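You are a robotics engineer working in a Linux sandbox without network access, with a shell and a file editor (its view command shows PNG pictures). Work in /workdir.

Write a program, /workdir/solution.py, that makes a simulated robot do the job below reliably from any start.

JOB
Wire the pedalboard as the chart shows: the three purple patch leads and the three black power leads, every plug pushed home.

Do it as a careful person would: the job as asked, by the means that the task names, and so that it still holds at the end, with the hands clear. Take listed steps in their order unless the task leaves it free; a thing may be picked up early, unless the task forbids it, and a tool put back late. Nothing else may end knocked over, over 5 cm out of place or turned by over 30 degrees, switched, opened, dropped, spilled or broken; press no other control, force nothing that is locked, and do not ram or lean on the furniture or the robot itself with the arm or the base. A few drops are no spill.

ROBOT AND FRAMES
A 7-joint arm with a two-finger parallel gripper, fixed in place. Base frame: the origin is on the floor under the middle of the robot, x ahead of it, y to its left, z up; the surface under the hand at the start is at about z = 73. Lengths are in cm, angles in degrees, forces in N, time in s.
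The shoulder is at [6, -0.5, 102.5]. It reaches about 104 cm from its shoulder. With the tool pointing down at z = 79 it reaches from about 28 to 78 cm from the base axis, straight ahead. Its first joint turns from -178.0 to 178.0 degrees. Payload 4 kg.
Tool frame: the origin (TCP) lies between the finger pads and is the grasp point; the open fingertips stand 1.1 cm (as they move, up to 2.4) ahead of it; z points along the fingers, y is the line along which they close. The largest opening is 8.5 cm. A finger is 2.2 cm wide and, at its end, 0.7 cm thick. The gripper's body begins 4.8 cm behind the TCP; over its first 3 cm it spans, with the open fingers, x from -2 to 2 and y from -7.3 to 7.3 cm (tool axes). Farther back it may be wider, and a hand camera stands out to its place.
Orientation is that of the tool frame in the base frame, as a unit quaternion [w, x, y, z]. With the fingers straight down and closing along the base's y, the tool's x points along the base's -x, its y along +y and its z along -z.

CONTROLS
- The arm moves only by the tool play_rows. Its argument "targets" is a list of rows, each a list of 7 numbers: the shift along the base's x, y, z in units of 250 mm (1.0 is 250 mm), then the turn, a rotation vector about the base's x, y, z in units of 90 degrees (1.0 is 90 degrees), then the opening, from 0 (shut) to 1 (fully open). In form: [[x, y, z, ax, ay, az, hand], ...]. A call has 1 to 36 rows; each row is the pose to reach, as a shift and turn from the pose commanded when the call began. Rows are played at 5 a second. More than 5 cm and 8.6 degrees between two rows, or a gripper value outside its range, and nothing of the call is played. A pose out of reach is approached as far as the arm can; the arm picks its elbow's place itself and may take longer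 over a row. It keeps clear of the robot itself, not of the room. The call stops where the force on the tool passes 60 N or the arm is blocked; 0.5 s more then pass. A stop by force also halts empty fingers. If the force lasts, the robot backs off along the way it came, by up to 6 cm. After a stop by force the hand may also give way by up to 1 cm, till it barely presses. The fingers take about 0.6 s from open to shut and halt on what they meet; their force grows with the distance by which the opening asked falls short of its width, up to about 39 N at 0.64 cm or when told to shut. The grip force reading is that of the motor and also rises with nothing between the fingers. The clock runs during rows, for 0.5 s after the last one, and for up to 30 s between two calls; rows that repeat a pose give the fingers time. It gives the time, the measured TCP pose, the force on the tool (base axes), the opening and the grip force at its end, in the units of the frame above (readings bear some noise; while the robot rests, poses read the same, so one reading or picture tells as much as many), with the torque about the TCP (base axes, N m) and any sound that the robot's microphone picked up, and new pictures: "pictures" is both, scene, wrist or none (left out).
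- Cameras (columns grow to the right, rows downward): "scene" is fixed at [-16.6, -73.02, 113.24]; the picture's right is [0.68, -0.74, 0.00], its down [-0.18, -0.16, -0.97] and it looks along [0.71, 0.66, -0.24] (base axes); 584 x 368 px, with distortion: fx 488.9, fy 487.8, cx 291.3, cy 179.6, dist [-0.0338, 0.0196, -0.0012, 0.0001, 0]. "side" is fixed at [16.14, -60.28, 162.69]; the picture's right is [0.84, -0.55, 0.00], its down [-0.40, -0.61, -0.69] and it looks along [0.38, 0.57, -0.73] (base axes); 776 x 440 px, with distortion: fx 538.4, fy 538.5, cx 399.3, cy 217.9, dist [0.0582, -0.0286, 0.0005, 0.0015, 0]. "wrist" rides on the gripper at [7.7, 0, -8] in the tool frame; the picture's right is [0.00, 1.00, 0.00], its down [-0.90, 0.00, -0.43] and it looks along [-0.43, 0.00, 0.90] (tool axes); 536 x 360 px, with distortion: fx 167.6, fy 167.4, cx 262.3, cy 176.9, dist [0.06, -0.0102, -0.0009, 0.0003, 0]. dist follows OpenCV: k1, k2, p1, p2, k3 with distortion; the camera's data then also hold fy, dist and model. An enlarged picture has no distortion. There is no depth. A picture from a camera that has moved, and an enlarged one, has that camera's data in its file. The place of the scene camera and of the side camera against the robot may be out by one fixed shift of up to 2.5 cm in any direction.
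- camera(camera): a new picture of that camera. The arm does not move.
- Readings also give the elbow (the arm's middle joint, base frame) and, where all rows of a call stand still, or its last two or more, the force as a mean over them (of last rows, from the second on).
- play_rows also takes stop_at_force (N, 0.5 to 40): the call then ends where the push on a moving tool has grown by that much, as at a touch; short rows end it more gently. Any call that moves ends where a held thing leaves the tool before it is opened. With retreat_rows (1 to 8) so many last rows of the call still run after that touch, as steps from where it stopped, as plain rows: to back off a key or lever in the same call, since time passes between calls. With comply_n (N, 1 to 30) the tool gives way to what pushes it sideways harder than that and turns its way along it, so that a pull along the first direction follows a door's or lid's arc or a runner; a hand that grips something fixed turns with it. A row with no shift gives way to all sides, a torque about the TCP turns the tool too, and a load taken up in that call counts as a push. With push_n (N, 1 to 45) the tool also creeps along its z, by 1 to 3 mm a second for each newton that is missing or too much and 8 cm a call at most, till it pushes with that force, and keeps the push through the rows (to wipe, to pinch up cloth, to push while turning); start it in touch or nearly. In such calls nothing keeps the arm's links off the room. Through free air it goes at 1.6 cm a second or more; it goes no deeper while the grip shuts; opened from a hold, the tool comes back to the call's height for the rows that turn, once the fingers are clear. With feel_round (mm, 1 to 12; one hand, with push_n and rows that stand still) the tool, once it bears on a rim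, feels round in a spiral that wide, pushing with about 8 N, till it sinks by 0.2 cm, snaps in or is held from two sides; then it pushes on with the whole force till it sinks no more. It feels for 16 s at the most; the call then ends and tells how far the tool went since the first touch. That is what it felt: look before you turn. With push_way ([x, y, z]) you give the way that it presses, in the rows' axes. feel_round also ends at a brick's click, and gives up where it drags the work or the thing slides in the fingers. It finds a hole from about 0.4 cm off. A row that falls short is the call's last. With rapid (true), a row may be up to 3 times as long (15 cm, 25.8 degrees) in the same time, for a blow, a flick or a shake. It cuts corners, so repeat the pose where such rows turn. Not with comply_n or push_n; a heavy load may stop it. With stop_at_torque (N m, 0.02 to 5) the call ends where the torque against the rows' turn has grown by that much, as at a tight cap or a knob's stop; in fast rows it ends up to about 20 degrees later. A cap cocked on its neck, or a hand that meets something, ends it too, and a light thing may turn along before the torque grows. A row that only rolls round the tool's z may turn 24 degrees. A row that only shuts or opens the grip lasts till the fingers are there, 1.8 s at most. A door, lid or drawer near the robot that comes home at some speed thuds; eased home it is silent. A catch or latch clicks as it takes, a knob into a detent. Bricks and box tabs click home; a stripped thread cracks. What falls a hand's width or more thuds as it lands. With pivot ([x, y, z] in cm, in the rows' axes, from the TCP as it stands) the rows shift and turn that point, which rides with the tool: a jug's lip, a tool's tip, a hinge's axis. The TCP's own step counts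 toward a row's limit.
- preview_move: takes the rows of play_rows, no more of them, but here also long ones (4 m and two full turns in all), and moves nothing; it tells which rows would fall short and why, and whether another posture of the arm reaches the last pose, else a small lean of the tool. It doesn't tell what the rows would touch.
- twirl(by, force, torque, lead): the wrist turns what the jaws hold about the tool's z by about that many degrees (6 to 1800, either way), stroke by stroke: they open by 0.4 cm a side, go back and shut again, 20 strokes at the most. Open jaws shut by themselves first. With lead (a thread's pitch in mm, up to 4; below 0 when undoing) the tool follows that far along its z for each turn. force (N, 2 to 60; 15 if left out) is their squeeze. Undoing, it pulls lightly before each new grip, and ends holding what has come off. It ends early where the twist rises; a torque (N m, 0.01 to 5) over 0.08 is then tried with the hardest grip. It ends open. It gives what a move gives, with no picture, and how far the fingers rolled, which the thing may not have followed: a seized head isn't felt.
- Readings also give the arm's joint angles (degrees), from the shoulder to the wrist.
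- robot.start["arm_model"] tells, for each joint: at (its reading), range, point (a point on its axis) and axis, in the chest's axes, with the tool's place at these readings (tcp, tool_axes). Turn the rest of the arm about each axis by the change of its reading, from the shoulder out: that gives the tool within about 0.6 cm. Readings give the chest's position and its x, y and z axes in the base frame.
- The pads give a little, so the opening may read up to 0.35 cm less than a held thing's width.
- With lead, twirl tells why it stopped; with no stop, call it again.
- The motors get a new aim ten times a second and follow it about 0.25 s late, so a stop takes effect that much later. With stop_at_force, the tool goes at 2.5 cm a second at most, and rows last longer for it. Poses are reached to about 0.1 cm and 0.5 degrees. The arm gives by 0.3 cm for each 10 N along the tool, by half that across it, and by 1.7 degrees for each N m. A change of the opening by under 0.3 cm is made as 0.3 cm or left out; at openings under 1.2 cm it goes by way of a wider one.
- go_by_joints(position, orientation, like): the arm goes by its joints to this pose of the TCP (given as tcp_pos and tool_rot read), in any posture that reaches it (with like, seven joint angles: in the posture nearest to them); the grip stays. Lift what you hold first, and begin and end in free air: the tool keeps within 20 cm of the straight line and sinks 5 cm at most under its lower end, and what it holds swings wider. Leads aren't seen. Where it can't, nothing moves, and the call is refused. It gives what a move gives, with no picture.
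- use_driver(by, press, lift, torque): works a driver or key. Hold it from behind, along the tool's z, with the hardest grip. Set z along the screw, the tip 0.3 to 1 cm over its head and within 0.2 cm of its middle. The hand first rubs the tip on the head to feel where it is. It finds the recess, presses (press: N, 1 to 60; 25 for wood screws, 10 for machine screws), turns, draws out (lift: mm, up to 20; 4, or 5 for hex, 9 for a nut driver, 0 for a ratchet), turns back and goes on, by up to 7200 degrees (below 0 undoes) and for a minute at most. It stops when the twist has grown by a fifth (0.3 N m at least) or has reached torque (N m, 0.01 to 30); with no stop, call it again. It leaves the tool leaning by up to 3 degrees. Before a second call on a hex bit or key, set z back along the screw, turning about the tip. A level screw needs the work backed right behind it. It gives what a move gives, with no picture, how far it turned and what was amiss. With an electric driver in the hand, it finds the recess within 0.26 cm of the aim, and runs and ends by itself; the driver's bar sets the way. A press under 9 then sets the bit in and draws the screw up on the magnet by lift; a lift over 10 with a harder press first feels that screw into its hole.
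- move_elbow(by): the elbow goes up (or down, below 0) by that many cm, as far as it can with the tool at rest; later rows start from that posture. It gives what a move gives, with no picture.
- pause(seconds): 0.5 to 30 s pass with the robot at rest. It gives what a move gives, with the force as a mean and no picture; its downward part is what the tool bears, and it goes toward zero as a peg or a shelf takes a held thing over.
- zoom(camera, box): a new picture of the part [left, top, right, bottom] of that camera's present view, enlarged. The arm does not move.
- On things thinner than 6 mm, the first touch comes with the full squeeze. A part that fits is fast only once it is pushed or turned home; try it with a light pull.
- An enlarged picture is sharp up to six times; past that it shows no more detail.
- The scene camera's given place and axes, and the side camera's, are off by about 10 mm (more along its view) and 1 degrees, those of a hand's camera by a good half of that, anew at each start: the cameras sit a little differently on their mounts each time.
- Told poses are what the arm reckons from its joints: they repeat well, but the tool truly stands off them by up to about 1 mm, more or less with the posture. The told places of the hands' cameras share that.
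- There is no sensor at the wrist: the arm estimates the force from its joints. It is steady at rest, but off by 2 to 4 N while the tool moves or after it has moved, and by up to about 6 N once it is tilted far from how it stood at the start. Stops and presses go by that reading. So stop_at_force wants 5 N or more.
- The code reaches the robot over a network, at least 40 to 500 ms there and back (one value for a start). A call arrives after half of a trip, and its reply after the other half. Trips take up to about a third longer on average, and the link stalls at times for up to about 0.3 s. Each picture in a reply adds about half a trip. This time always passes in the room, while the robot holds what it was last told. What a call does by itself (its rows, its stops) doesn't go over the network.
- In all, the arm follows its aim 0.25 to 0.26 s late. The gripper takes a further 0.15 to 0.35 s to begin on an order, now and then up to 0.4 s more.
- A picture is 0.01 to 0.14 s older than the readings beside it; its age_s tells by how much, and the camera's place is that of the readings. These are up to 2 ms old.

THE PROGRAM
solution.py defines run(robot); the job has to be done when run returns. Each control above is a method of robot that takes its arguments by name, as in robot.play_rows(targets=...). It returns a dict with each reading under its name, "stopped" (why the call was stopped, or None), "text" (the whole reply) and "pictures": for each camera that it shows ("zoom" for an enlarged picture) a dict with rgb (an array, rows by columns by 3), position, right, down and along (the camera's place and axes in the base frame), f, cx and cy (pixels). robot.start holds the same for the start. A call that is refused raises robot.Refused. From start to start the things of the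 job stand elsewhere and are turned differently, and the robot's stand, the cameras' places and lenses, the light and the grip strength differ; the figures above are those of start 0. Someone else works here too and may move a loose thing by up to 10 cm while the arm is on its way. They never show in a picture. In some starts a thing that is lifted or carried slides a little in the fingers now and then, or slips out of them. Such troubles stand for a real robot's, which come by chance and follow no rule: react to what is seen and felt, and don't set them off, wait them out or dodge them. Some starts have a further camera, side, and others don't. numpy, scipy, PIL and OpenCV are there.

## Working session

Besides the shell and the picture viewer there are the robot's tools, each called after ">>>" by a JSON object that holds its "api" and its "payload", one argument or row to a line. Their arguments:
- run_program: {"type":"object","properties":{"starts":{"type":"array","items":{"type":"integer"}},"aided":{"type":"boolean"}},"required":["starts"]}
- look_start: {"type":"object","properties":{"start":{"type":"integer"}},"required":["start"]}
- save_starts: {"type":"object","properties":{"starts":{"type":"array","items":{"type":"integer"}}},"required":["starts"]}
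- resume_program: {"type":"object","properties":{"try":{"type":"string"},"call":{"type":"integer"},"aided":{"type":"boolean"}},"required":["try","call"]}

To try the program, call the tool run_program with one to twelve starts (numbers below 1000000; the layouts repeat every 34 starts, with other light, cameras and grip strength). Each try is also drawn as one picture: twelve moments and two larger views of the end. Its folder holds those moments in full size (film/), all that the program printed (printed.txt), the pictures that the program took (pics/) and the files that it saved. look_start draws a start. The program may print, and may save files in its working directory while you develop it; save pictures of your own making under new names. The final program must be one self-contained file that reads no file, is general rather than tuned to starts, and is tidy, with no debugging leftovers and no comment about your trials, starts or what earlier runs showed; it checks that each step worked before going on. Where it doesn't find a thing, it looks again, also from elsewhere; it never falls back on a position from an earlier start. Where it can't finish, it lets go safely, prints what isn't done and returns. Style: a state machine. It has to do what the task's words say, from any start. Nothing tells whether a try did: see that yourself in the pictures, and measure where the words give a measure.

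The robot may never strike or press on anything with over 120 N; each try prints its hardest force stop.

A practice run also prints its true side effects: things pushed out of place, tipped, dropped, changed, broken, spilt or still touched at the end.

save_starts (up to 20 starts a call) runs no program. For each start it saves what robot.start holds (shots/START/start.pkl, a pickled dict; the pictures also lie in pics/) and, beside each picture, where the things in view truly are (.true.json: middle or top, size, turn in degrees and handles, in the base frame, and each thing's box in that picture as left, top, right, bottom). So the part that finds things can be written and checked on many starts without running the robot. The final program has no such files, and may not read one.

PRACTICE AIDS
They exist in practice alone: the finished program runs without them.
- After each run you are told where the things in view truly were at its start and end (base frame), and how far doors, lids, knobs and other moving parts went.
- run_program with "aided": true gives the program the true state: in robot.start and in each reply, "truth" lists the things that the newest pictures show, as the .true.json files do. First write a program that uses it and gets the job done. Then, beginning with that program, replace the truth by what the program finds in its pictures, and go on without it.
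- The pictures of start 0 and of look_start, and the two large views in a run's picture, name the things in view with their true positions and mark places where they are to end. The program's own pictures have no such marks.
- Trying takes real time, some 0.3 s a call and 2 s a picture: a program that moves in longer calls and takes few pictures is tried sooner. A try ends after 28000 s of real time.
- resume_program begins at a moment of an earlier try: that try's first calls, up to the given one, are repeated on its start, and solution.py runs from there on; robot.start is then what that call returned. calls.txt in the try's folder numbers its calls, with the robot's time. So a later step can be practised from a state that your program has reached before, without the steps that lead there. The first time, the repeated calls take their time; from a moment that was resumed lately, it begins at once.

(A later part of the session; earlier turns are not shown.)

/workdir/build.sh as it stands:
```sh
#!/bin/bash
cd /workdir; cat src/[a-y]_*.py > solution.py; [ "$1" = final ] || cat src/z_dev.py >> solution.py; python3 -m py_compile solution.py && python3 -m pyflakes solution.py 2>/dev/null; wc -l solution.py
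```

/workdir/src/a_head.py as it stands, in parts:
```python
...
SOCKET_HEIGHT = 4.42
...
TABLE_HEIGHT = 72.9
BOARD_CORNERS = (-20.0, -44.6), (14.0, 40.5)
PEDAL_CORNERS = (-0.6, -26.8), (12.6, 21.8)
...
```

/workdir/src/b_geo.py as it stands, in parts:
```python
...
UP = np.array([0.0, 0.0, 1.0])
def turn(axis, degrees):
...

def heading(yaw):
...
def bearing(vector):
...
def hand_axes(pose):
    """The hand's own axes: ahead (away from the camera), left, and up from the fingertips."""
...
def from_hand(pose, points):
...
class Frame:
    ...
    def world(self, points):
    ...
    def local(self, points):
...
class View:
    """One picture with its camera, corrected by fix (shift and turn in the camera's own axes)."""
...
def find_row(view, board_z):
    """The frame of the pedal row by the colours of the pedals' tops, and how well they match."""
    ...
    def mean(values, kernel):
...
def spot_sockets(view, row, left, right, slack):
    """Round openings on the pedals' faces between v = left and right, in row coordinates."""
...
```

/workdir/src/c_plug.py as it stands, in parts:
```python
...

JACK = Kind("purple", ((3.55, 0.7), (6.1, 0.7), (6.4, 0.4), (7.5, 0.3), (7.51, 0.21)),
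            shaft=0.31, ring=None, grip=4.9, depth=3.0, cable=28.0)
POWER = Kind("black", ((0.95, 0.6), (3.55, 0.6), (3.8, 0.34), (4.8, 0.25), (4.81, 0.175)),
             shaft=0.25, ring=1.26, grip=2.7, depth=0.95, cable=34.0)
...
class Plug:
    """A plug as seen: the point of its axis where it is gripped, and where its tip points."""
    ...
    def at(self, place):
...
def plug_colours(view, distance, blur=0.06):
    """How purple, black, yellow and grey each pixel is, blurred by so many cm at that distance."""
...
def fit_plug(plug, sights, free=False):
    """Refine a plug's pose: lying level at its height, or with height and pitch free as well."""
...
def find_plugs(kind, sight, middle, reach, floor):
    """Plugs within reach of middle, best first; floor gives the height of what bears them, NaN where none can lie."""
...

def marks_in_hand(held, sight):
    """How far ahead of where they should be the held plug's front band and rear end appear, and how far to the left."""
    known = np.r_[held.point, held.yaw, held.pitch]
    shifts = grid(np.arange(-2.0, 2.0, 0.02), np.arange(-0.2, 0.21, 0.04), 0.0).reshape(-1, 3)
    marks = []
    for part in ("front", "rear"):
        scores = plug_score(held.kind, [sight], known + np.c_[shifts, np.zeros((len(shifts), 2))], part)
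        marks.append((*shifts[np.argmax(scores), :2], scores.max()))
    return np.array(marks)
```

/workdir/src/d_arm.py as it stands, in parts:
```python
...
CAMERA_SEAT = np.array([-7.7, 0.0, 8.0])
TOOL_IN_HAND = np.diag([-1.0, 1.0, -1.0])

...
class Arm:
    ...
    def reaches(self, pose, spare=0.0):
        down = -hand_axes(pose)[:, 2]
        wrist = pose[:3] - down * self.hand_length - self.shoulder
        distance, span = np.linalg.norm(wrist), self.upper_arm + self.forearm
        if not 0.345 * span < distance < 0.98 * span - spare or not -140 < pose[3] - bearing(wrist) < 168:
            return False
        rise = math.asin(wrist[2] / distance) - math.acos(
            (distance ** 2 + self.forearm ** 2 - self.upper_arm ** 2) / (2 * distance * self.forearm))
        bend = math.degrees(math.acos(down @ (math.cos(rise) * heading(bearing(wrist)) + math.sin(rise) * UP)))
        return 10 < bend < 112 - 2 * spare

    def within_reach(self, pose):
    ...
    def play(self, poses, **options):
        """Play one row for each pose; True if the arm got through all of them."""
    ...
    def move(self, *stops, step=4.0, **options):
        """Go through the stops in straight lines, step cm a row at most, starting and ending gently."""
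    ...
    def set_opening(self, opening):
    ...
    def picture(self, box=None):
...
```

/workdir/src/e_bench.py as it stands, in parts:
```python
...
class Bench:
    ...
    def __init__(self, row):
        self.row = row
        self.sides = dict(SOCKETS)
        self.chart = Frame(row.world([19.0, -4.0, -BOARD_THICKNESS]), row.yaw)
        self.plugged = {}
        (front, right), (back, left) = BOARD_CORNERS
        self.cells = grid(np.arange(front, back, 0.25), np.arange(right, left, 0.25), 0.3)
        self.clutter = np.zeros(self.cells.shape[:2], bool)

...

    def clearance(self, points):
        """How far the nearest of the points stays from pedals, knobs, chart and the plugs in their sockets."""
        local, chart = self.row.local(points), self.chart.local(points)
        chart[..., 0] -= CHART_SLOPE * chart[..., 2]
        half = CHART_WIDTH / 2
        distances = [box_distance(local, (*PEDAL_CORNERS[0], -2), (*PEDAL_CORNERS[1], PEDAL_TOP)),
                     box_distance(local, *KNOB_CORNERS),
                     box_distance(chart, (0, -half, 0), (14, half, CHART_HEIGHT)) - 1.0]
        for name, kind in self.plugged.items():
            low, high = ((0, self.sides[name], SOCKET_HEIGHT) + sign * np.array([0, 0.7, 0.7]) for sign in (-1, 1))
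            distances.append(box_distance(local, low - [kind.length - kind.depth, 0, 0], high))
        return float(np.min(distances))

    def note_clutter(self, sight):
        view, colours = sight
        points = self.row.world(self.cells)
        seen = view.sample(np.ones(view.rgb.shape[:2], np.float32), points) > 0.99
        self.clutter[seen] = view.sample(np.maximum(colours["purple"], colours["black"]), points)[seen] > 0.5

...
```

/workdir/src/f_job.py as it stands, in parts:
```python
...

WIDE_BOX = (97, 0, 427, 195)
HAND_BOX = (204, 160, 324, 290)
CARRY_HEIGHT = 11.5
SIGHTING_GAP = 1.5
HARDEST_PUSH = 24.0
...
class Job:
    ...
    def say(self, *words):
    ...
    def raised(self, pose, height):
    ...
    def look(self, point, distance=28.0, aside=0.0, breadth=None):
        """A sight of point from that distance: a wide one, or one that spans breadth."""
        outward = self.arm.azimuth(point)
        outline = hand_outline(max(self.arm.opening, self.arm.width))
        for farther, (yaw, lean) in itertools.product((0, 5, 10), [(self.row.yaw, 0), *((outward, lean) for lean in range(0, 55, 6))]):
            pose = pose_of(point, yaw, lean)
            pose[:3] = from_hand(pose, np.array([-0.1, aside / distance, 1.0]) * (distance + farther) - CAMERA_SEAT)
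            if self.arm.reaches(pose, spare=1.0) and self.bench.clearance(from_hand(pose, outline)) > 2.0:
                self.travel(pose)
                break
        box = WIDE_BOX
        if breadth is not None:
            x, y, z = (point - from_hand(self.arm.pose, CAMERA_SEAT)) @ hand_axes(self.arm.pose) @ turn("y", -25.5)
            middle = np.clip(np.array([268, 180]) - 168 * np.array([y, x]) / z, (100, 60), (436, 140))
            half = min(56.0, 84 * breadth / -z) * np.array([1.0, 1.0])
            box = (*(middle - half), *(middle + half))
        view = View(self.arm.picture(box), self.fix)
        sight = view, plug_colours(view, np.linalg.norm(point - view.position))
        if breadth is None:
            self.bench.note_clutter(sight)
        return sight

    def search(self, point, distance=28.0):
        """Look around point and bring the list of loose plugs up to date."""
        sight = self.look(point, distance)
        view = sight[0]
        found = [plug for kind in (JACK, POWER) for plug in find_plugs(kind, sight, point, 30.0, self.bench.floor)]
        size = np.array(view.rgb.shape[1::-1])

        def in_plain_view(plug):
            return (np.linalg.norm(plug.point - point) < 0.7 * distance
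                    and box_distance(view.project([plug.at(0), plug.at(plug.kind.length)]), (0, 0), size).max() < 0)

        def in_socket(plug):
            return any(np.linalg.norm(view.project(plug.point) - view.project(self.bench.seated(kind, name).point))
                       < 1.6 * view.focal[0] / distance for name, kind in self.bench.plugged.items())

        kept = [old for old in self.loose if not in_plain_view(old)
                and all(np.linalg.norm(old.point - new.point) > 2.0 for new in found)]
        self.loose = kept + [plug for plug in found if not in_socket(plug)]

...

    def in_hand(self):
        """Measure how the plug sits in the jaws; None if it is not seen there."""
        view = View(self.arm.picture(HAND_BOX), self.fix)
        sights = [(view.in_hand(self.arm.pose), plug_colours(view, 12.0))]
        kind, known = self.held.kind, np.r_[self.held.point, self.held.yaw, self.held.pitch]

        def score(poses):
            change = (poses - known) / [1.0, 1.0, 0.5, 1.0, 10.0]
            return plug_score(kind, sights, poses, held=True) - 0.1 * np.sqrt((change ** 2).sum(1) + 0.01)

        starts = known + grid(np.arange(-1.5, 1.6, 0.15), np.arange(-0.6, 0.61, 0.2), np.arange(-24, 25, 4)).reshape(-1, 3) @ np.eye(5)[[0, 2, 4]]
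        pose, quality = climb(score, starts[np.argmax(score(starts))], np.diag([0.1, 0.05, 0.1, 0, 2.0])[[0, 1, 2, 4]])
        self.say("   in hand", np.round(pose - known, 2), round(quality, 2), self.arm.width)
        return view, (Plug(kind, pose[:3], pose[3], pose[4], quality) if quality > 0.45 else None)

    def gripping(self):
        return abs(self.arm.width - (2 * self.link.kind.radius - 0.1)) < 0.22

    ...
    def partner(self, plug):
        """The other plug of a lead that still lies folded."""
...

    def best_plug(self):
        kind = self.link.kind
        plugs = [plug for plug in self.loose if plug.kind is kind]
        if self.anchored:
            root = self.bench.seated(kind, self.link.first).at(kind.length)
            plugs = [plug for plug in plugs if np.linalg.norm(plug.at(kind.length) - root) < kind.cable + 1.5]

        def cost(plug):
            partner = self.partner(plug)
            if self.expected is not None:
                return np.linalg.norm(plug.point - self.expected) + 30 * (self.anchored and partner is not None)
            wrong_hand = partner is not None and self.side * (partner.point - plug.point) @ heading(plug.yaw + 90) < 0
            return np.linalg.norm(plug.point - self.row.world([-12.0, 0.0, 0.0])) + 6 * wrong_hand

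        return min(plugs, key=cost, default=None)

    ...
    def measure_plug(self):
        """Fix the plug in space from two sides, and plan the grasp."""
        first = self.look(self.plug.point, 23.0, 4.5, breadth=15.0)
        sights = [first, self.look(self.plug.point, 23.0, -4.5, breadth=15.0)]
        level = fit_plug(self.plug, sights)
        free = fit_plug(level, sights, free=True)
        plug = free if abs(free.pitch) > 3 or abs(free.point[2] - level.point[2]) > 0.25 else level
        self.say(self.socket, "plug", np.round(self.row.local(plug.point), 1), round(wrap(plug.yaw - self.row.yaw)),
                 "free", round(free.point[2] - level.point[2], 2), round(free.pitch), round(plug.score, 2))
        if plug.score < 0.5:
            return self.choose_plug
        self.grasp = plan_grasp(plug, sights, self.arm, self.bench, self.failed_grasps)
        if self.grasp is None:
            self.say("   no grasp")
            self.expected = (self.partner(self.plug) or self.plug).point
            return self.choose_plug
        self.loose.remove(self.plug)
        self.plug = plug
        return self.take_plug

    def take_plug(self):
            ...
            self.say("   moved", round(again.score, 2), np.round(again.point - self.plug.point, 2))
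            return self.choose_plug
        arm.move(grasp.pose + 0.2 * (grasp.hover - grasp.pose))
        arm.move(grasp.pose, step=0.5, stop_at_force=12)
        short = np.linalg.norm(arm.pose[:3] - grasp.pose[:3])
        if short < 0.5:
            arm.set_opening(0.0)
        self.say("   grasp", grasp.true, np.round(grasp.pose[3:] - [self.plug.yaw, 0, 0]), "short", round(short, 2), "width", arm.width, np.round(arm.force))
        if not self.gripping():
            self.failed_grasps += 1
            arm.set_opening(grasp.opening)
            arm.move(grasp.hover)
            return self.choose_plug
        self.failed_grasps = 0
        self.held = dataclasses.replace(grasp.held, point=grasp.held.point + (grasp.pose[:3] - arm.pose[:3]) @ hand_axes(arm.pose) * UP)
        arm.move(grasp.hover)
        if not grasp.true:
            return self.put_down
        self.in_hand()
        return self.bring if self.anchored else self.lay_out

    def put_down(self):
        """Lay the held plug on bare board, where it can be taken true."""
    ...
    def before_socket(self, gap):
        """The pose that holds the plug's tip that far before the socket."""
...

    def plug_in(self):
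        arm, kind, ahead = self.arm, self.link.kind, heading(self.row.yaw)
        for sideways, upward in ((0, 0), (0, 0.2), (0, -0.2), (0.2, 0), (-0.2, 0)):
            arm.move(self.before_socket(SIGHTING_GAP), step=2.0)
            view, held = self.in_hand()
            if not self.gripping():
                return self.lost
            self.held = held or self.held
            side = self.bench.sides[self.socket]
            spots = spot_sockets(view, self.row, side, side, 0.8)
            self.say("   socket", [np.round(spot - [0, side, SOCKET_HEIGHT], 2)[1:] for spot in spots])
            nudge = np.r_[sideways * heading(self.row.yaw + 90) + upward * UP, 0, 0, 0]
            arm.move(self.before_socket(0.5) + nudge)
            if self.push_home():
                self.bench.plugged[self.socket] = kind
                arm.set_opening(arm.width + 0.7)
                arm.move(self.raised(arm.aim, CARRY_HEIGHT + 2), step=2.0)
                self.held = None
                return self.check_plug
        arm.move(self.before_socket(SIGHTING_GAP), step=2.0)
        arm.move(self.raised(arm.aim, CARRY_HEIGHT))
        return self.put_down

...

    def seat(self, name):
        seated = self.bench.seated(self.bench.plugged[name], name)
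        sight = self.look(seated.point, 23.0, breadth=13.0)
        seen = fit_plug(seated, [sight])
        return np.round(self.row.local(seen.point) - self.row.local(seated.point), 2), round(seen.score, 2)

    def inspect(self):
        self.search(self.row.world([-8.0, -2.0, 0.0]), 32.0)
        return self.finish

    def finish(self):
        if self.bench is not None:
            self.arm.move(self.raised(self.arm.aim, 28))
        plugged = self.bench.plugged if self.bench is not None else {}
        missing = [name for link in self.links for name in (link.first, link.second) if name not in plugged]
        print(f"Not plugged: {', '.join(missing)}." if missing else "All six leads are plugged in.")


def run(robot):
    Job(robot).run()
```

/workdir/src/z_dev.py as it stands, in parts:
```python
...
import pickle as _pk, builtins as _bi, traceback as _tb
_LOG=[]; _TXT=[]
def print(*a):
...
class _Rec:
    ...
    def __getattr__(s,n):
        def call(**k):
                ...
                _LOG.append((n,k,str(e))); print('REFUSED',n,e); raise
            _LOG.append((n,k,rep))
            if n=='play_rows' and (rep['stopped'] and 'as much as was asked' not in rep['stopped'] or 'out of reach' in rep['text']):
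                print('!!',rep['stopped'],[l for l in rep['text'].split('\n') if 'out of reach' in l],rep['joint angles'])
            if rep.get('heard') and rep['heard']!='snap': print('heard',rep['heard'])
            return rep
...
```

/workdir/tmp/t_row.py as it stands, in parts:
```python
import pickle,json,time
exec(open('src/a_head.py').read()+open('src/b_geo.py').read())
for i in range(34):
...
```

```bash
cd /workdir && python3 - <<'E'
import re
def sub(path,old,new,cnt=1):
    s=open(path).read(); assert old in s,(path,old[:60]); open(path,'w').write(s.replace(old,new) if cnt==0 else s.replace(old,new,cnt))
def cut(path,a,b,new):
    s=open(path).read(); i=s.index(a); j=s.index(b,i); open(path,'w').write(s[:i]+new+s[j:])
C,D,Eb,F,A='src/c_plug.py','src/d_arm.py','src/e_bench.py','src/f_job.py','src/a_head.py'
sub(C,'(7.5, 0.3), (7.51, 0.21)','(7.3, 0.3), (7.31, 0.21)'); sub(C,'(4.8, 0.25), (4.81, 0.175)','(4.7, 0.25), (4.71, 0.175)')
sub(A,'BOARD_CORNERS = (-20.0, -44.6), (14.0, 40.5)','BOARD_CORNERS = (-19.4, -45.0), (13.6, 40.3)')
cut(C,'def marks_in_hand','ZZZ' if False else '    known = np.r_','''def marks_in_hand(held, sight):
    """For the held plug's front band and its rear end: how far ahead and to the left it appears, and how clearly."""
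''')
s=open(C).read()
s+='''def slipped(held, marks):
    """The held plug, moved in the jaws by the least slide and tilt that explain where its marks appear."""
    kind = held.kind
    clear = marks[:, 2] > 0.45
    spots = [held.at(kind.ring or kind.outline[0][0]) + kind.radius * UP, held.at(kind.length)]
    effects = []
    for spot in spots:
        (ahead, _, up), (arm_ahead, _, arm_up) = spot - CAMERA_SEAT, spot - held.point
        effects.append([1.0, -ahead / up, math.radians(-ahead / up * arm_ahead - arm_up)])
    effects, seen = np.array(effects)[clear], marks[clear, 0]
    if clear.all() and abs(seen[1] - seen[0]) > 0.1 or np.abs(seen).max(initial=0) > 0.2:
        spread = np.diag([0.3, 0.2, 4.0]) ** 2
        change = spread @ effects.T @ np.linalg.solve(effects @ spread @ effects.T + 0.04 ** 2 * np.eye(len(seen)), seen)
    else:
        change = [seen.mean() if len(seen) else 0.0, 0.0, 0.0]
    sideways = marks[clear, 1].mean() if clear.any() else 0.0
    return Plug(kind, held.point + [change[0], sideways, change[1]], held.yaw, held.pitch + change[2])


'''
open(C,'w').write(s)
sub(D,'''        bend = math.degrees(math.acos(down @ (math.cos(rise) * heading(bearing(wrist)) + math.sin(rise) * UP)))
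        return 10 < bend < 112 - 2 * spare''','''        bend = math.degrees(math.acos(down @ (math.cos(rise) * heading(bearing(wrist)) + math.sin(rise) * UP)))
        unbent = math.atan2(down[2], down @ heading(bearing(wrist))) > rise - math.radians(3)
        return bend < 112 - 2 * spare and not unbent''')
sub(Eb,'''        self.row = row
        self.sides''','''        self.row = row
        self.board = row
        self.sides''')
sub(Eb,'''    def note_clutter''','''    def in_sight(self, point, view):
        """Whether neither pedals nor chart stand between the camera and point."""
        return self.clearance(np.linspace(point + 0.5 * UP, view.position, 60), plugs=False) > 0

    def note_clutter''')
sub(Eb,'def clearance(self, points):','def clearance(self, points, plugs=True):')
sub(Eb,'for name, kind in self.plugged.items():\n            low','for name, kind in self.plugged.items() if plugs else ():\n            low')
sub(Eb,"        self.board = row\n","")
sub(F,'WIDE_BOX = (97, 0, 427, 195)','WIDE_BOX = (97, 0, 427, 220)')
cut(F,'        box = WIDE_BOX\n','        if breadth is None:\n            self.bench.note','''        box = WIDE_BOX
        if breadth is not None:
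            x, y, z = (point - from_hand(self.arm.pose, CAMERA_SEAT)) @ hand_axes(self.arm.pose) @ turn("y", -CAMERA_TILT)
            middle = np.clip(np.array([268, 180]) - 168 * np.array([-y, x]) / z, (100, 60), (436, 140))
            half = min(56.0, 84 * breadth / -z) * np.array([1.5, 1.0])
            box = (*(middle - half), *(middle + half))
        view = View(self.arm.picture(box), self.fix)
        view.rgb = view.rgb[:int(view.centre[1] + 0.13 * view.focal[1])]
        sight = view, plug_colours(view, np.linalg.norm(point - view.position))
''')
sub(F,"np.array([268, 180]) - 168 * np.array([-y, x]) / z","np.array([268, 180]) - 168 * np.array([y, x]) / z")
sub(D,'TOOL_IN_HAND =','CAMERA_TILT = 25.5\nTOOL_IN_HAND =')
sub(F,'''for plug in find_plugs(kind, sight, point, 30.0, self.bench.floor)]''','''for plug in find_plugs(kind, sight, point, 30.0, self.bench.floor)
                 if self.bench.in_sight(plug.point, view)]''')
sub(F,'''            return (np.linalg.norm(plug.point - point) < 0.7 * distance
''','''            return (np.linalg.norm(plug.point - point) < 0.7 * distance and self.bench.in_sight(plug.point, view)
''')
cut(F,'    def in_hand(self):','    def gripping','''    def in_hand(self):
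        """A picture through the jaws, and the held plug as it sits there now; None if it is not seen."""
        view = View(self.arm.picture(HAND_BOX), self.fix)
        marks = marks_in_hand(self.held, (view.in_hand(self.arm.pose), plug_colours(view, 12.0, 0.03)))
        held = slipped(self.held, marks)
        self.say("   in hand", np.round(marks.ravel(), 2), "->", np.round(held.point - self.held.point, 2), round(held.pitch - self.held.pitch, 1), self.arm.width)
        return view, held if marks[:, 2].max() > 0.45 else None

''')
cut(F,'        plugs = [plug for plug in self.loose if plug.kind is kind]','        def cost(plug):','''        plugs = [plug for plug in self.loose if plug.kind is kind]
        if self.anchored:
            plugs = [plug for plug in plugs if self.tethered(plug, self.link)]
        else:
            plugs = [plug for plug in plugs if self.partner(plug) or not any(self.tethered(plug, link) for link in self.links)]

''')
sub(F,'    def best_plug(self):','''    def tethered(self, plug, link):
        """Whether plug may be the loose end of that link's lead, when its other end is plugged in."""
        if link.kind is not plug.kind or link.first not in self.bench.plugged or link.second in self.bench.plugged:
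            return False
        root = self.bench.seated(link.kind, link.first).at(link.kind.length)
        return np.linalg.norm(plug.at(link.kind.length) - root) < link.kind.cable + 2.0

    def best_plug(self):''')
sub(F,'''        if plug.score < 0.5:
            return self.choose_plug''','''        if plug.score < 0.55:
            self.loose.remove(self.plug)
            return self.choose_plug''')
cut(F,'    def plug_in(self):','    def seat(self, name):','''    def sight_socket(self, view):
        """Bring the row's place up to date by the socket seen through the jaws; False if it is not there."""
        side = self.bench.sides[self.socket]
        spots = spot_sockets(view, self.row, side, side, 0.9)
        if not spots:
            return False
        ray, socket = self.row.world(spots[0]) - view.position, self.bench.socket(self.socket)
        shift = view.position + ray * (socket[2] - view.position[2]) / ray[2] - socket
        self.say("   socket", np.round(shift @ turn("z", self.row.yaw), 2)[:2])
        self.row.origin = self.row.origin + shift
        return True

    def refind_row(self):
        self.arm.move(self.raised(self.arm.aim, 17))
        row, score = find_row(View(self.arm.picture(), self.fix), self.row.origin[2])
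        self.say("   refind", score, row and (self.row.local(row.origin), row.yaw - self.row.yaw))
        if score > 0.4:
            self.bench.row = row

    def plug_in(self):
        arm, kind = self.arm, self.link.kind
        for sideways, upward in ((0, 0), (0, 0.18), (0, -0.18), (0, 0.36), (0, -0.36)):
            arm.move(self.before_socket(SIGHTING_GAP), step=2.0)
            view, held = self.in_hand()
            if not self.gripping():
                return self.lost
            if held is None:
                break
            if not self.sight_socket(view):
                self.refind_row()
                continue
            self.held = held
            if self.push_home(np.r_[sideways * heading(self.row.yaw + 90) + upward * UP, 0, 0, 0]):
                self.bench.plugged[self.socket] = kind
                arm.set_opening(arm.width + 0.7)
                arm.move(self.raised(arm.aim, CARRY_HEIGHT + 2), step=3.0)
                self.held, self.failed_grasps = None, 0
                return self.choose_link if self.link.second in self.bench.plugged else self.choose_plug
        arm.move(self.before_socket(SIGHTING_GAP), step=2.0)
        arm.move(self.raised(arm.aim, CARRY_HEIGHT))
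        return self.put_down

    def push_home(self, nudge):
        """Feel the plug into the socket, then push a little harder each time till it snaps; else back off."""
        arm, kind = self.arm, self.link.kind
        ahead, face = np.r_[heading(self.row.yaw), 0, 0, 0], self.before_socket(0.0) + nudge
        arm.move(face - 0.6 * ahead)
        rest, arm.sounds = arm.force.copy(), ""
        arm.play([face + ahead * depth for depth in np.arange(-0.3, kind.depth, 0.25)], stop_at_force=9)
        depth = (arm.pose - face) @ ahead
        trace = [round(float(depth), 2)]
        if depth > kind.depth - 1.6:
            for lead in np.arange(0.55, 1.6, 0.25):
                aimed = (arm.aim - face) @ ahead
                arm.play([arm.aim + ahead * step for step in np.linspace(0, kind.depth + lead - aimed, 2 + int(4 * (kind.depth + lead - aimed)))])
                depth, push = (arm.pose - face) @ ahead, (rest - arm.force) @ ahead[:3]
                trace.append((round(float(depth), 2), round(float(push)), round(float(arm.force[2] - rest[2]))))
                if "snap" in arm.sounds or push > HARDEST_PUSH or depth > kind.depth + 0.6:
                    break
        home = "snap" in arm.sounds
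        self.say("   push", home, trace)
        arm.play([arm.aim - ahead * ((arm.aim - arm.pose) @ ahead - 0.1)])
        if not home:
            arm.move(face - 0.6 * ahead, step=0.6)
        return home

''')
cut(F,'    def seat(self, name):','    def finish(self):','''    def inspect(self):
        """Look at every plug in its socket once more."""
        for v in (14.0, -3.0, -17.0):
            sight = self.look(self.row.world([-2.0, v, SOCKET_HEIGHT]), 20.0, breadth=14.0)
            for name, kind in self.bench.plugged.items():
                if abs(self.bench.sides[name] - v) < 8.2:
                    seated = self.bench.seated(kind, name)
                    seen = fit_plug(seated, [sight])
                    self.say("   seat", name, np.round(self.row.local(seen.point) - self.row.local(seated.point), 2), round(seen.score, 2))
        self.search(self.row.world([-8.0, -2.0, 0.0]), 32.0)
        return self.finish

''')
sub(F,'''        if not self.gripping():
            return self.lost
        arc =''','''        self.in_hand()
        if not self.gripping():
            return self.lost
        arc =''')
sub('src/z_dev.py',"            _LOG.append((n,k,rep))\n","            _LOG.append((n,k,rep))\n            if rep.get('time_s',0)>_LIMIT: raise RuntimeError('dev time limit')\n")
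sub('src/z_dev.py',"_LOG=[];","_LIMIT=1000; _LOG=[];")
E
./build.sh
```

```text
1263 solution.py
```

>>> {"api": "run_program", "payload": {
  "starts": [1,2,3]
}}

```text
start 1: the program ran to its end; ended at 1001 s after 646 calls; force stops 0; side effects: pedal patch1 b is still touched; picture: runs/013_start1/film.png
truly, at the start (base frame, cm): purple patch lead middle [18.1, 78.9, 73.3]; purple jack plug middle [29.0, 76.8, 73.6], turned -112.0 degrees; purple patch lead middle [11.7, 57.7, 74.5]; purple jack plug middle [18.0, 66.7, 74.8], turned -46.0 degrees; purple jack plug middle [20.9, 63.7, 74.8], turned -46.0 degrees; purple patch lead middle [14.5, 40.3, 74.5]; purple jack plug middle [23.6, 34.0, 74.8], turned -136.0 degrees; purple jack plug middle [20.5, 31.1, 74.8], turned -136.0 degrees; black power lead middle [41.0, 12.9, 74.5]; black power plug middle [31.7, 19.5, 74.8], turned 44.0 degrees; black power plug middle [34.8, 22.4, 74.8], turned 44.0 degrees; black power lead middle [77.2, 30.0, 73.3]; black power plug middle [66.5, 33.9, 73.6], turned 59.0 degrees; black power plug middle [68.6, 37.5, 73.6], turned 59.0 degrees; black power lead middle [58.1, 10.7, 74.5]; black power plug middle [64.7, 20.0, 74.8], turned -46.0 degrees
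truly, at the end (base frame, cm): purple patch lead middle [18.1, 78.9, 73.3]; purple patch lead middle [39.4, 21.0, 77.0]; purple jack plug middle [46.9, 29.3, 78.5], turned -44.0 degrees; purple jack plug middle [48.7, 25.0, 78.6], turned -47.0 degrees; purple patch lead middle [30.1, 32.1, 76.4]; purple jack plug middle [31.2, 44.4, 78.5], turned -44.0 degrees; purple jack plug middle [42.4, 33.6, 78.5], turned -44.0 degrees; black power lead middle [48.0, 14.9, 74.9]; black power plug middle [36.5, 17.2, 74.8], turned 76.0 degrees; black power plug middle [39.3, 14.4, 74.8], turned 128.0 degrees; black power lead middle [31.7, 24.4, 75.7]; black power plug middle [36.3, 38.5, 78.5], turned -43.0 degrees; black power plug middle [43.7, 13.8, 75.0], turned -124.0 degrees; black power lead middle [31.2, 25.6, 75.5]; black power plug middle [34.1, 40.6, 78.5], turned -43.0 degrees; black power plug middle [44.2, 15.8, 74.9], turned -95.0 degrees
tion.py", line 582, in play
    reply = self.robot.play_rows(targets=rows, **options)
  File "solution.py", line 1246, in call
    if rep.get('time_s',0)>_LIMIT: raise RuntimeError('dev time limit')
                                   ^^^^^^^^^^^^^^^^^^^^^^^^^^^^^^^^^^^^
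RuntimeError: dev time limit

start 2: the program ran to its end; ended at 682 s after 396 calls; force stops 0; side effects: none; picture: runs/013_start2/film.png
truly, at the start (base frame, cm): purple patch lead middle [66.4, 33.3, 73.3]; purple jack plug middle [72.3, 24.1, 73.6], turned -159.0 degrees; purple jack plug middle [68.4, 22.5, 73.6], turned -159.0 degrees; purple patch lead middle [44.2, 21.2, 74.5]; purple jack plug middle [55.0, 23.4, 74.8], turned -90.0 degrees; purple jack plug middle [55.0, 19.2, 74.8], turned -90.0 degrees; purple patch lead middle [34.2, 6.7, 74.5]; purple jack plug middle [36.3, -4.1, 74.8], turned 180.0 degrees; purple jack plug middle [32.1, -4.1, 74.8], turned -180.0 degrees; black power lead middle [34.3, -31.4, 74.5]; black power plug middle [32.1, -20.2, 74.8], turned 0.0 degrees; black power plug middle [36.3, -20.2, 74.8], turned 0.0 degrees; black power lead middle [77.7, -42.1, 73.3]; black power plug middle [71.0, -32.9, 73.6], turned 25.0 degrees; black power plug middle [74.8, -31.1, 73.6], turned 25.0 degrees; black power lead middle [45.1, -44.8, 74.5]
truly, at the end (base frame, cm): purple patch lead middle [37.2, 7.0, 76.5]; purple jack plug middle [47.6, 9.7, 78.5], turned -90.0 degrees; purple jack plug middle [47.6, 4.8, 78.5], turned -90.0 degrees; purple patch lead middle [37.1, -25.1, 76.8]; purple jack plug middle [47.6, -23.2, 78.5], turned -90.0 degrees; purple jack plug middle [47.6, -27.6, 78.5], turned -90.0 degrees; purple patch lead middle [38.0, -9.2, 76.4]; purple jack plug middle [47.6, -1.4, 78.5], turned -90.0 degrees; purple jack plug middle [47.6, -17.0, 78.5], turned -90.0 degrees; black power lead middle [36.4, -13.0, 76.2]; black power plug middle [46.9, -6.1, 78.5], turned -90.0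 degrees; black power plug middle [46.9, -20.1, 78.5], turned -91.0 degrees; black power lead middle [36.4, -6.0, 76.5]; black power plug middle [46.9, 1.7, 78.5], turned -89.0 degrees; black power plug middle [46.9, -12.3, 78.4], turned -95.0 degrees; black power lead middle [37.4, -19.8, 76.6]
[397 682s] All six leads are plugged in.

start 3: the program ran to its end; ended at 115 s after 59 calls; force stops 0; side effects: pedal patch2 b is still touched; picture: runs/013_start3/film.png
truly, at the start (base frame, cm): purple patch lead middle [71.6, 45.2, 73.3]; purple jack plug middle [78.4, 36.5, 73.6], turned -153.0 degrees; purple jack plug middle [74.6, 34.6, 73.6], turned -153.0 degrees; purple patch lead middle [43.5, 46.7, 74.5]; purple jack plug middle [54.3, 48.8, 74.8], turned -90.0 degrees; purple jack plug middle [54.2, 44.6, 74.8], turned -90.0 degrees; purple patch lead middle [33.3, 32.3, 74.5]; purple jack plug middle [35.4, 21.5, 74.8], turned 180.0 degrees; purple jack plug middle [31.2, 21.5, 74.8], turned 180.0 degrees; black power lead middle [33.1, -5.8, 74.5]; black power plug middle [31.1, 5.4, 74.8], turned 0.0 degrees; black power plug middle [35.3, 5.4, 74.8], turned 0.0 degrees; black power lead middle [71.8, -31.0, 73.3]; black power plug middle [69.1, -19.9, 73.6], turned 3.0 degrees; black power plug middle [73.3, -19.7, 73.6], turned 3.0 degrees; black power lead middle [43.9, -19.3, 74.5]
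truly, at the end (base frame, cm): purple patch lead middle [71.6, 45.2, 73.3]; purple jack plug middle [78.4, 36.5, 73.6], turned -153.0 degrees; purple jack plug middle [74.6, 34.6, 73.6], turned -153.0 degrees; purple patch lead middle [43.5, 46.7, 74.5]; purple jack plug middle [54.3, 48.8, 74.8], turned -90.0 degrees; purple jack plug middle [54.2, 44.6, 74.8], turned -90.0 degrees; purple patch lead middle [30.1, 9.9, 75.0]; purple jack plug middle [36.0, 20.5, 74.8], turned -43.0 degrees; purple jack plug middle [41.6, 8.5, 79.0], turned -101.0 degrees; black power lead middle [33.1, -5.8, 74.5]; black power plug middle [31.1, 5.4, 74.8], turned 0.0 degrees; black power plug middle [35.3, 5.4, 74.8], turned 0.0 degrees; black power lead middle [71.8, -31.0, 73.3]; black power plug middle [69.1, -19.9, 73.6], turned 3.0 degrees; black power plug middle [73.3, -19.7, 73.6], turned 3.0 degrees; black power lead middle [43.9, -19.3, 74.5]
(s._r,n)(**k)
             ~~~~~~~~~~~~~~~^^^^^
    return self._answer()
           ~~~~~~~~~~~~^^
Refused: row 1 steps farther than a row can; nothing moved
```

```bash
cd /workdir; ls -la --time-style=full-iso runs/013_*/notes.txt | cut -c30-; cut -c1-150 runs/013_start3/notes.txt | head -16; echo; grep -v 'in hand' runs/013_start2/notes.txt | cut -c1-150
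```

```text
0 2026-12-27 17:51:25.877985401 +0000 runs/013_start1/notes.txt
7 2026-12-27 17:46:41.326421764 +0000 runs/013_start2/notes.txt
9 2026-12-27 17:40:45.137450358 +0000 runs/013_start3/notes.txt
[3 2s] REFUSED go_by_joints it found no way there; nothing moved
[22 46s] row [46.82 16.3  74.13] -0.3 [3.0e-03 3.3e+01]
[38 75s] chart [21. -9. -1.] plugs [('b', 8, -34), ('b', 8, -38), ('b', 23, -37), ('b', 27, -37), ('b', -15, -12), ('b', -11, -12), ('p', -16, 7), ('p
[45 84s] PHASER IN plug [-15.5   6.8   0.7] -90 free 0.02 -3 0.84
[50 94s]    grasp True [-0. -3.  0.] short 0.05 width 1.28 [ 0. -1.  5.]
[52 96s]    in hand [0.16 0.08 0.66 0.06 0.08 0.56] -> [0.06 0.08 0.08] 1.6 1.28
[55 104s]    in hand [ 0.24  0.08  0.96  0.98 -0.2   0.52] -> [ 0.71 -0.06 -0.26] -15.8 1.28
[58 112s]    in hand [ 0.28  0.08  0.97  1.98 -0.04  0.54] -> [ 1.42  0.02 -0.66] -35.5 1.28
[58 112s]    socket [ 0.01 -0.01]
[59 115s] !! None ['out of reach, approached as far as the arm can: row 6 (row 6: joint 4 at its end (1 is at the shoulder); short by 0.2 cm and 4.0 d
[60 115s] REFUSED play_rows row 1 steps farther than a row can; nothing moved
[60 115s] Traceback (most recent call last):
  File "solution.py", line 1255, in run
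    job=Job(r); job.run()
                ~~~~~~~^^
  File "solution.py", line 811, in run

[3 1s] REFUSED go_by_joints it found no way there; nothing moved
[4 1s] REFUSED go_by_joints it found no way there; nothing moved
[25 45s] row [47.75 -9.09 74.15] 0.1 [6.0e-03 3.1e+01]
[41 74s] chart [23.  5. -1.] plugs [('b', 8, -34), ('b', 24, -25), ('b', 8, -38), ('b', 28, -23), ('b', -11, -12), ('b', -15, -12), ('p', -15, 7), ('p
[48 84s] PHASER IN plug [-15.5   6.8   0.9] -90 free 0.2 -4 1.06
[53 94s]    grasp True [ 0. -4.  0.] short 0.06 width 1.28 [-1.  0. -0.]
[61 113s]    socket [ 0.06 -0.01]
[63 117s]    push False [0.96]
[67 121s]    socket [-0.03 -0.01]
[69 125s]    push False [1.37]
[73 129s]    socket [0.05 0.01]
[75 132s]    push False [-0.04]
[79 136s]    socket [-0.04  0.01]
[82 143s]    push True [1.83, (2.94, 9, -2)]
[92 156s] BOOST OUT plug [-11.2   4.3   0.7] 46 free 0.08 -1 1.05
[97 165s]    grasp True [0. 0. 0.] short 0.03 width 1.28 [1. 1. 2.]
[102 172s]    socket [0.01 0.  ]
[106 180s]    push True [2.02, (2.94, 10, 4), (3.11, 11, 5)]
[116 194s] POWER 9V plug [-15.5 -12.    0.9] 87 free 0.28 -5 0.96
[121 204s]    grasp True [ 0. -5.  0.] short 0.05 width 1.12 [2. 0. 1.]
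[129 223s]    socket [-0.02 -0.02]
[133 228s]    push True [0.3, (0.7, 13, 7), (0.86, 14, 6)]
[143 242s] PHASER 9V plug [-11.8 -16.4   0.6] -68 free 0.08 -1 0.98
[148 252s]    grasp True [0. 0. 0.] short 0.06 width 1.08 [1. 1. 2.]
[153 259s]    socket [0.01 0.02]
[157 266s]    push True [0.12, (0.75, 12, 3), (1.12, 8, 1)]
[167 282s] POWER 12V plug [  7.8 -33.5   0.6] 0 free 0.11 2 0.85
[172 291s]    grasp True [0. 0. 0.] short 0.03 width 1.08 [1. 0. 0.]
[180 308s]    socket [ 0.05 -0.03]
[183 313s]    push True [0.16, (1.04, 7, -2)]
[193 327s] REVERB 12V plug [-12.  -19.3   0.6] -67 free 0.16 -1 0.98
[198 336s]    grasp True [0. 0. 0.] short 0.07 width 1.12 [1. 0. 0.]
[203 344s]    socket [0.03 0.01]
[206 349s]    push True [0.38, (1.04, 8, 2)]
[216 364s] PHASER OUT plug [ 5.6 32.5  0.7] 0 free 0.13 0 1.08
[221 372s]    grasp True [0. 0. 0.] short 0.04 width 1.28 [-0.  2. -0.]
[230 394s]    socket [-0.01 -0.01]
[234 402s]    push True [1.95, (2.87, 9, 4), (3.07, 11, 3)]
[243 414s] REVERB IN plug [-14.  -24.1   0.7] -59 free 0.17 -2 1.08
[248 424s]    grasp True [-0.  0.  0.] short 0.1 width 1.28 [-0. -0.  2.]
[253 431s]    socket [0.03 0.  ]
[256 438s]    push True [1.97, (3.02, 8, 1)]
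[266 453s] POWER 18V plug [ 27.2 -22.9  -0. ] 106 free 0.6 -21 0.59
[267 456s] !! None ['out of reach, approached as far as the arm can: row 13 (row 13: joint 4 at its end (1 is at the shoulder); short by 0.3 cm and 6.
[274 471s]    grasp False [-0. -3. -7.] short 0.04 width 1.12 [2. 1. 0.]
[275 472s]    put down [ -2. -32.   1.] 46
[286 494s] POWER 18V plug [ -1.6 -31.1   1. ] 115 free 0.36 1 0.92
[291 505s]    grasp True [-0.  1.  0.] short 0.07 width 1.12 [ 1. -1. -0.]
[300 527s]    socket [-0.04  0.  ]
[305 535s]    push False [0.14, (0.5, 18, 8), (0.54, 22, 8), (0.6, 25, 9)]
[309 539s]    socket [0.04 0.03]
[312 544s]    push True [-0.05, (0.87, 7, 4)]
[322 557s] BOOST 18V plug [-10.6  10.9   0.6] 61 free 0.09 -2 0.93
[327 567s]    grasp True [-0.  0.  0.] short 0.05 width 1.12 [0. 1. 3.]
[332 574s]    socket [-0.01  0.  ]
[335 580s]    push True [0.28, (1.0, 10, 7)]
[344 592s] BOOST IN plug [20.1 33.3 -0.5] -68 free 0.23 -2 0.92
[349 602s]    grasp True [0. 0. 0.] short 0.04 width 1.28 [1. 2. 2.]
[357 620s]    socket [0.04 0.01]
[361 628s]    push True [1.97, (2.88, 10, 1), (3.1, 10, 1)]
[371 642s] INPUT OUT plug [-9.9 24.2  0.7] 38 free 0.06 0 1.06
[376 651s]    grasp True [-0.  0.  0.] short 0.01 width 1.28 [1. 1. 3.]
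[381 657s]    socket [-0.04 -0.03]
[385 666s]    push True [1.98, (2.95, 10, 0), (3.14, 12, 0)]
[390 672s]    seat BOOST OUT [ 0.11 -0.01  0.  ] 0.97
[390 672s]    seat BOOST 18V [ 0.03 -0.04  0.  ] 0.9
[390 672s]    seat BOOST IN [ 0.12 -0.    0.  ] 0.98
[390 672s]    seat INPUT OUT [ 0.11 -0.01  0.  ] 0.97
[392 675s]    seat PHASER IN [ 0.09 -0.    0.  ] 0.98
[392 675s]    seat POWER 9V [-0.   -0.05  0.  ] 1.0
[392 675s]    seat PHASER 9V [0.03 0.06 0.  ] 0.82
[392 675s]    seat POWER 12V [ 0.05 -0.01  0.  ] 0.82
[392 675s]    seat POWER 18V [-0.01  0.05  0.  ] 0.95
[394 677s]    seat PHASER 9V [-0.01  0.02  0.  ] 0.76
[394 677s]    seat REVERB 12V [0.04 0.07 0.  ] 0.99
[394 677s]    seat PHASER OUT [ 0.07 -0.    0.  ] 1.0
[394 677s]    seat REVERB IN [ 0.01 -0.01  0.  ] 0.99
[397 682s] All six leads are plugged in.
```

```bash
cd /workdir && cut -c1-140 runs/013_start1/notes.txt | head -84
```

```text
[21 43s] row [35.24 38.23 74.12] 43.8 [1.0e-02 3.4e+01]
[37 71s] chart [23.  5. -1.] plugs [('b', 8, -34), ('b', 20, -26), ('b', 24, -24), ('b', 8, -38), ('b', 14, -28), ('b', -11, -12), ('b', -16
[44 81s] PHASER IN plug [-15.6   6.8   0.9] -90 free 0.23 -4 0.95
[49 92s]    grasp True [ 0. -4.  0.] short 0.03 width 1.27 [-1.  1. -1.]
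[51 93s]    in hand [-0.04 -0.04  0.86 -0.12 -0.04  0.61] -> [-0.08 -0.04  0.  ] 0.0 1.27
[54 101s]    in hand [ 0.    0.12  0.82  0.78 -0.12  0.53] -> [ 0.54  0.   -0.32] -15.8 1.33
[57 110s]    in hand [ 0.    0.12  0.9  -0.1   0.08  0.61] -> [-0.07  0.1   0.04] 2.0 1.27
[57 110s]    socket [-0.01  0.01]
[59 113s]    push False [0.11]
[63 117s]    in hand [-0.02  0.08  0.89 -0.02  0.    0.57] -> [-0.02  0.04  0.  ] 0.0 1.27
[63 117s]    socket [ 0.03 -0.02]
[66 124s]    push True [1.71, (2.9, 12, 5)]
[76 138s] BOOST OUT plug [-11.7   4.7   0.7] 49 free 0.17 0 0.86
[81 147s]    grasp True [-0.  0.  0.] short 0.04 width 1.27 [-1.  1.  1.]
[83 148s]    in hand [-0.04  0.    0.58 -0.1   0.08  0.64] -> [-0.07  0.04  0.  ] 0.0 1.27
[86 154s]    in hand [-0.02  0.04  0.98 -0.12  0.04  0.66] -> [-0.09  0.04  0.04] 2.1 1.27
[86 154s]    socket [-0.01 -0.01]
[90 162s]    push True [1.67, (2.96, 9, 2), (3.17, 11, 4)]
[99 176s] POWER 9V plug [ 13.8 -29.1  -0.5] 92 free 0.15 -5 0.29
[105 183s] POWER 9V plug [  7.8 -33.5   0.9] -1 free 0.31 1 0.62
[110 191s]    grasp True [0. 1. 0.] short 0.04 width 1.12 [-1.  1.  0.]
[112 193s]    in hand [-0.24  0.12  0.8  -0.14  0.08  0.79] -> [-0.12  0.1  -0.09] -1.5 1.12
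[115 200s]    in hand [-0.24  0.04  0.86 -0.2   0.08  0.77] -> [-0.16  0.06 -0.07] -0.3 1.12
[118 208s]    in hand [-0.24  0.16  0.96 -0.2   0.08  0.83] -> [-0.16  0.12 -0.07] -0.3 1.12
[118 208s]    socket [0.04 0.06]
[121 214s]    push True [-0.12, (0.83, 12, 6)]
[131 228s] PHASER 9V plug [-12.5 -16.2   0.7] -72 free 0.13 -4 0.88
[136 239s]    grasp False [-20.  -4.   0.] short 0.09 width 1.15 [-0.  1.  1.]
[137 241s]    put down [ -6. -16.   1.] -1
[148 260s] PHASER 9V plug [ -6.3 -15.8   0.3] -40 free -0.31 11 0.71
[153 274s]    grasp False [ 48. -21.   0.] short 0.09 width 1.15 [ 0.  3. -0.]
[154 275s]    put down [-12. -22.   1.] 8
[164 292s] PHASER 9V plug [-12.3 -21.7   0.6] -42 free -0.02 15 0.48
[170 298s] PHASER 9V plug [-12.3 -21.7   0.5] -43 free -0.05 15 0.49
[176 304s] PHASER 9V plug [-12.3 -21.7   0.6] -42 free -0.03 15 0.48
[182 310s] PHASER 9V plug [-12.3 -21.7   0.6] -43 free 0.01 16 0.49
[188 316s] PHASER 9V plug [-12.3 -21.6   0.6] -58 free 0.05 2 0.4
[194 323s] PHASER 9V plug [-12.3 -21.7   0.6] -42 free 0.02 15 0.49
[200 331s] POWER 12V plug [ 19.7 -25.6  -0.5] 104 free 0.1 -6 0.91
[205 342s]    grasp True [ 0. -6.  0.] short 0.03 width 1.12 [1. 2. 1.]
[207 344s]    in hand [ 0.14  0.    0.75 -0.08  0.12  0.8 ] -> [-0.04  0.06  0.11] 4.3 1.12
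[211 355s]    in hand [ 0.08 -0.04  0.88 -0.18  0.08  0.78] -> [-0.12  0.02  0.11] 5.3 1.12
[214 363s]    in hand [ 0.08  0.2   0.84 -0.16  0.12  0.79] -> [-0.11  0.16  0.11] 4.9 1.12
[214 363s]    socket [ 0.02 -0.  ]
[217 368s]    push True [0.28, (0.95, 9, 4)]
[240 404s] REVERB 12V plug [-13.4 -22.2   0.6] -78 free 0.13 2 0.48
[247 412s] REVERB 12V plug [-13.4 -22.2   0.6] -78 free 0.1 2 0.48
[253 418s] REVERB 12V plug [-13.4 -22.2   0.6] -78 free 0.14 3 0.47
[273 447s] REVERB 12V plug [-15.2 -15.9   1.2] 122 free 0.6 -21 0.46
[294 479s] REVERB 12V plug [-13.4 -22.2   0.7] -79 free 0.14 3 0.49
[301 487s] REVERB 12V plug [-13.4 -22.2   0.6] -79 free 0.06 2 0.49
[307 493s] REVERB 12V plug [-13.4 -22.2   0.6] -79 free 0.06 1 0.48
[313 499s] REVERB 12V plug [-13.4 -22.2   0.7] -79 free 0.08 3 0.48
[333 529s] REVERB 12V plug [-13.4 -22.2   0.6] -79 free 0.06 2 0.48
[340 541s] PHASER OUT plug [ 5.6 32.5  0.7] 0 free 0.07 1 0.92
[345 550s]    grasp True [0. 0. 0.] short 0.07 width 1.27 [-0.  1. -0.]
[347 551s]    in hand [-0.04  0.2   0.68 -0.16  0.08  0.64] -> [-0.12  0.14  0.04] 2.6 1.27
[351 563s]    in hand [-0.04  0.    0.96 -0.16  0.08  0.57] -> [-0.12  0.04  0.04] 2.6 1.27
[354 571s]    in hand [-0.04  0.04  0.75 -0.16  0.08  0.64] -> [-0.12  0.06  0.04] 2.6 1.27
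[354 571s]    socket [-0.01 -0.04]
[356 575s]    push False [0.25]
[360 578s]    in hand [0.02 0.   0.74 0.   0.04 0.63] -> [0.01 0.02 0.  ] 0.0 1.27
[360 578s]    socket [ 0.02 -0.  ]
[365 588s]    push True [1.54, (1.99, 21, 6), (2.15, 23, 6), (3.11, 10, 0)]
[374 601s] REVERB IN plug [-13.6 -26.3   0.7] -55 free 0.13 -3 0.99
[379 610s]    grasp True [0. 0. 0.] short 0.07 width 1.27 [-1.  2.  0.]
[381 611s]    in hand [ 0.02  0.    0.88 -0.06  0.    0.64] -> [-0.02  0.    0.  ] 0.0 1.27
[384 617s]    in hand [ 0.08  0.04  0.81 -0.04  0.08  0.67] -> [-0.02  0.06  0.07] 2.2 1.27
[384 617s]    socket [0.04 0.  ]
[386 620s]    push False [0.28]
[390 624s]    in hand [-0.08  0.04  0.83 -0.06  0.08  0.61] -> [-0.07  0.06  0.  ] 0.0 1.27
[390 624s]    socket [-0.02  0.02]
[392 628s]    push False [1.31]
[396 632s]    in hand [ 0.   -0.04  0.83  0.02 -0.04  0.65] -> [ 0.01 -0.04  0.  ] 0.0 1.27
[396 632s]    socket [-0.   -0.02]
[398 636s]    push False [0.11]
[402 640s]    in hand [0.06 0.   0.8  0.06 0.   0.67] -> [0.06 0.   0.  ] 0.0 1.27
[402 640s]    socket [ 0.05 -0.  ]
[409 651s]    push False [1.42, (2.21, 19, 1), (2.87, 13, -1), (2.89, 20, 2), (3.01, 20, 2), (3.39, 17, 1)]
[413 656s]    in hand [ 0.02  0.16  0.75 -0.04  0.    0.62] -> [-0.01  0.08  0.  ] 0.0 1.27
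[415 659s]    refind 0.22584594786167145 (array([-3.63046346, -1.90244361,  0.        ]), np.float64(-7.589214112559084))
[417 663s]    put down [ -8. -16.   1.] 0
[428 680s] REVERB IN plug [ -8.3 -18.4   1.2] -29 free 0.5 -8 0.96
[433 689s]    grasp True [-0. -8.  0.] short 0.06 width 1.33 [-0.  2.  1.]
```

```bash
cd /workdir && python3 tmp/show.py 4 390 013_start3:51,54,57 013_start1:53,161,163,237,239,94,96,104,146
```

```text
(no output)
```

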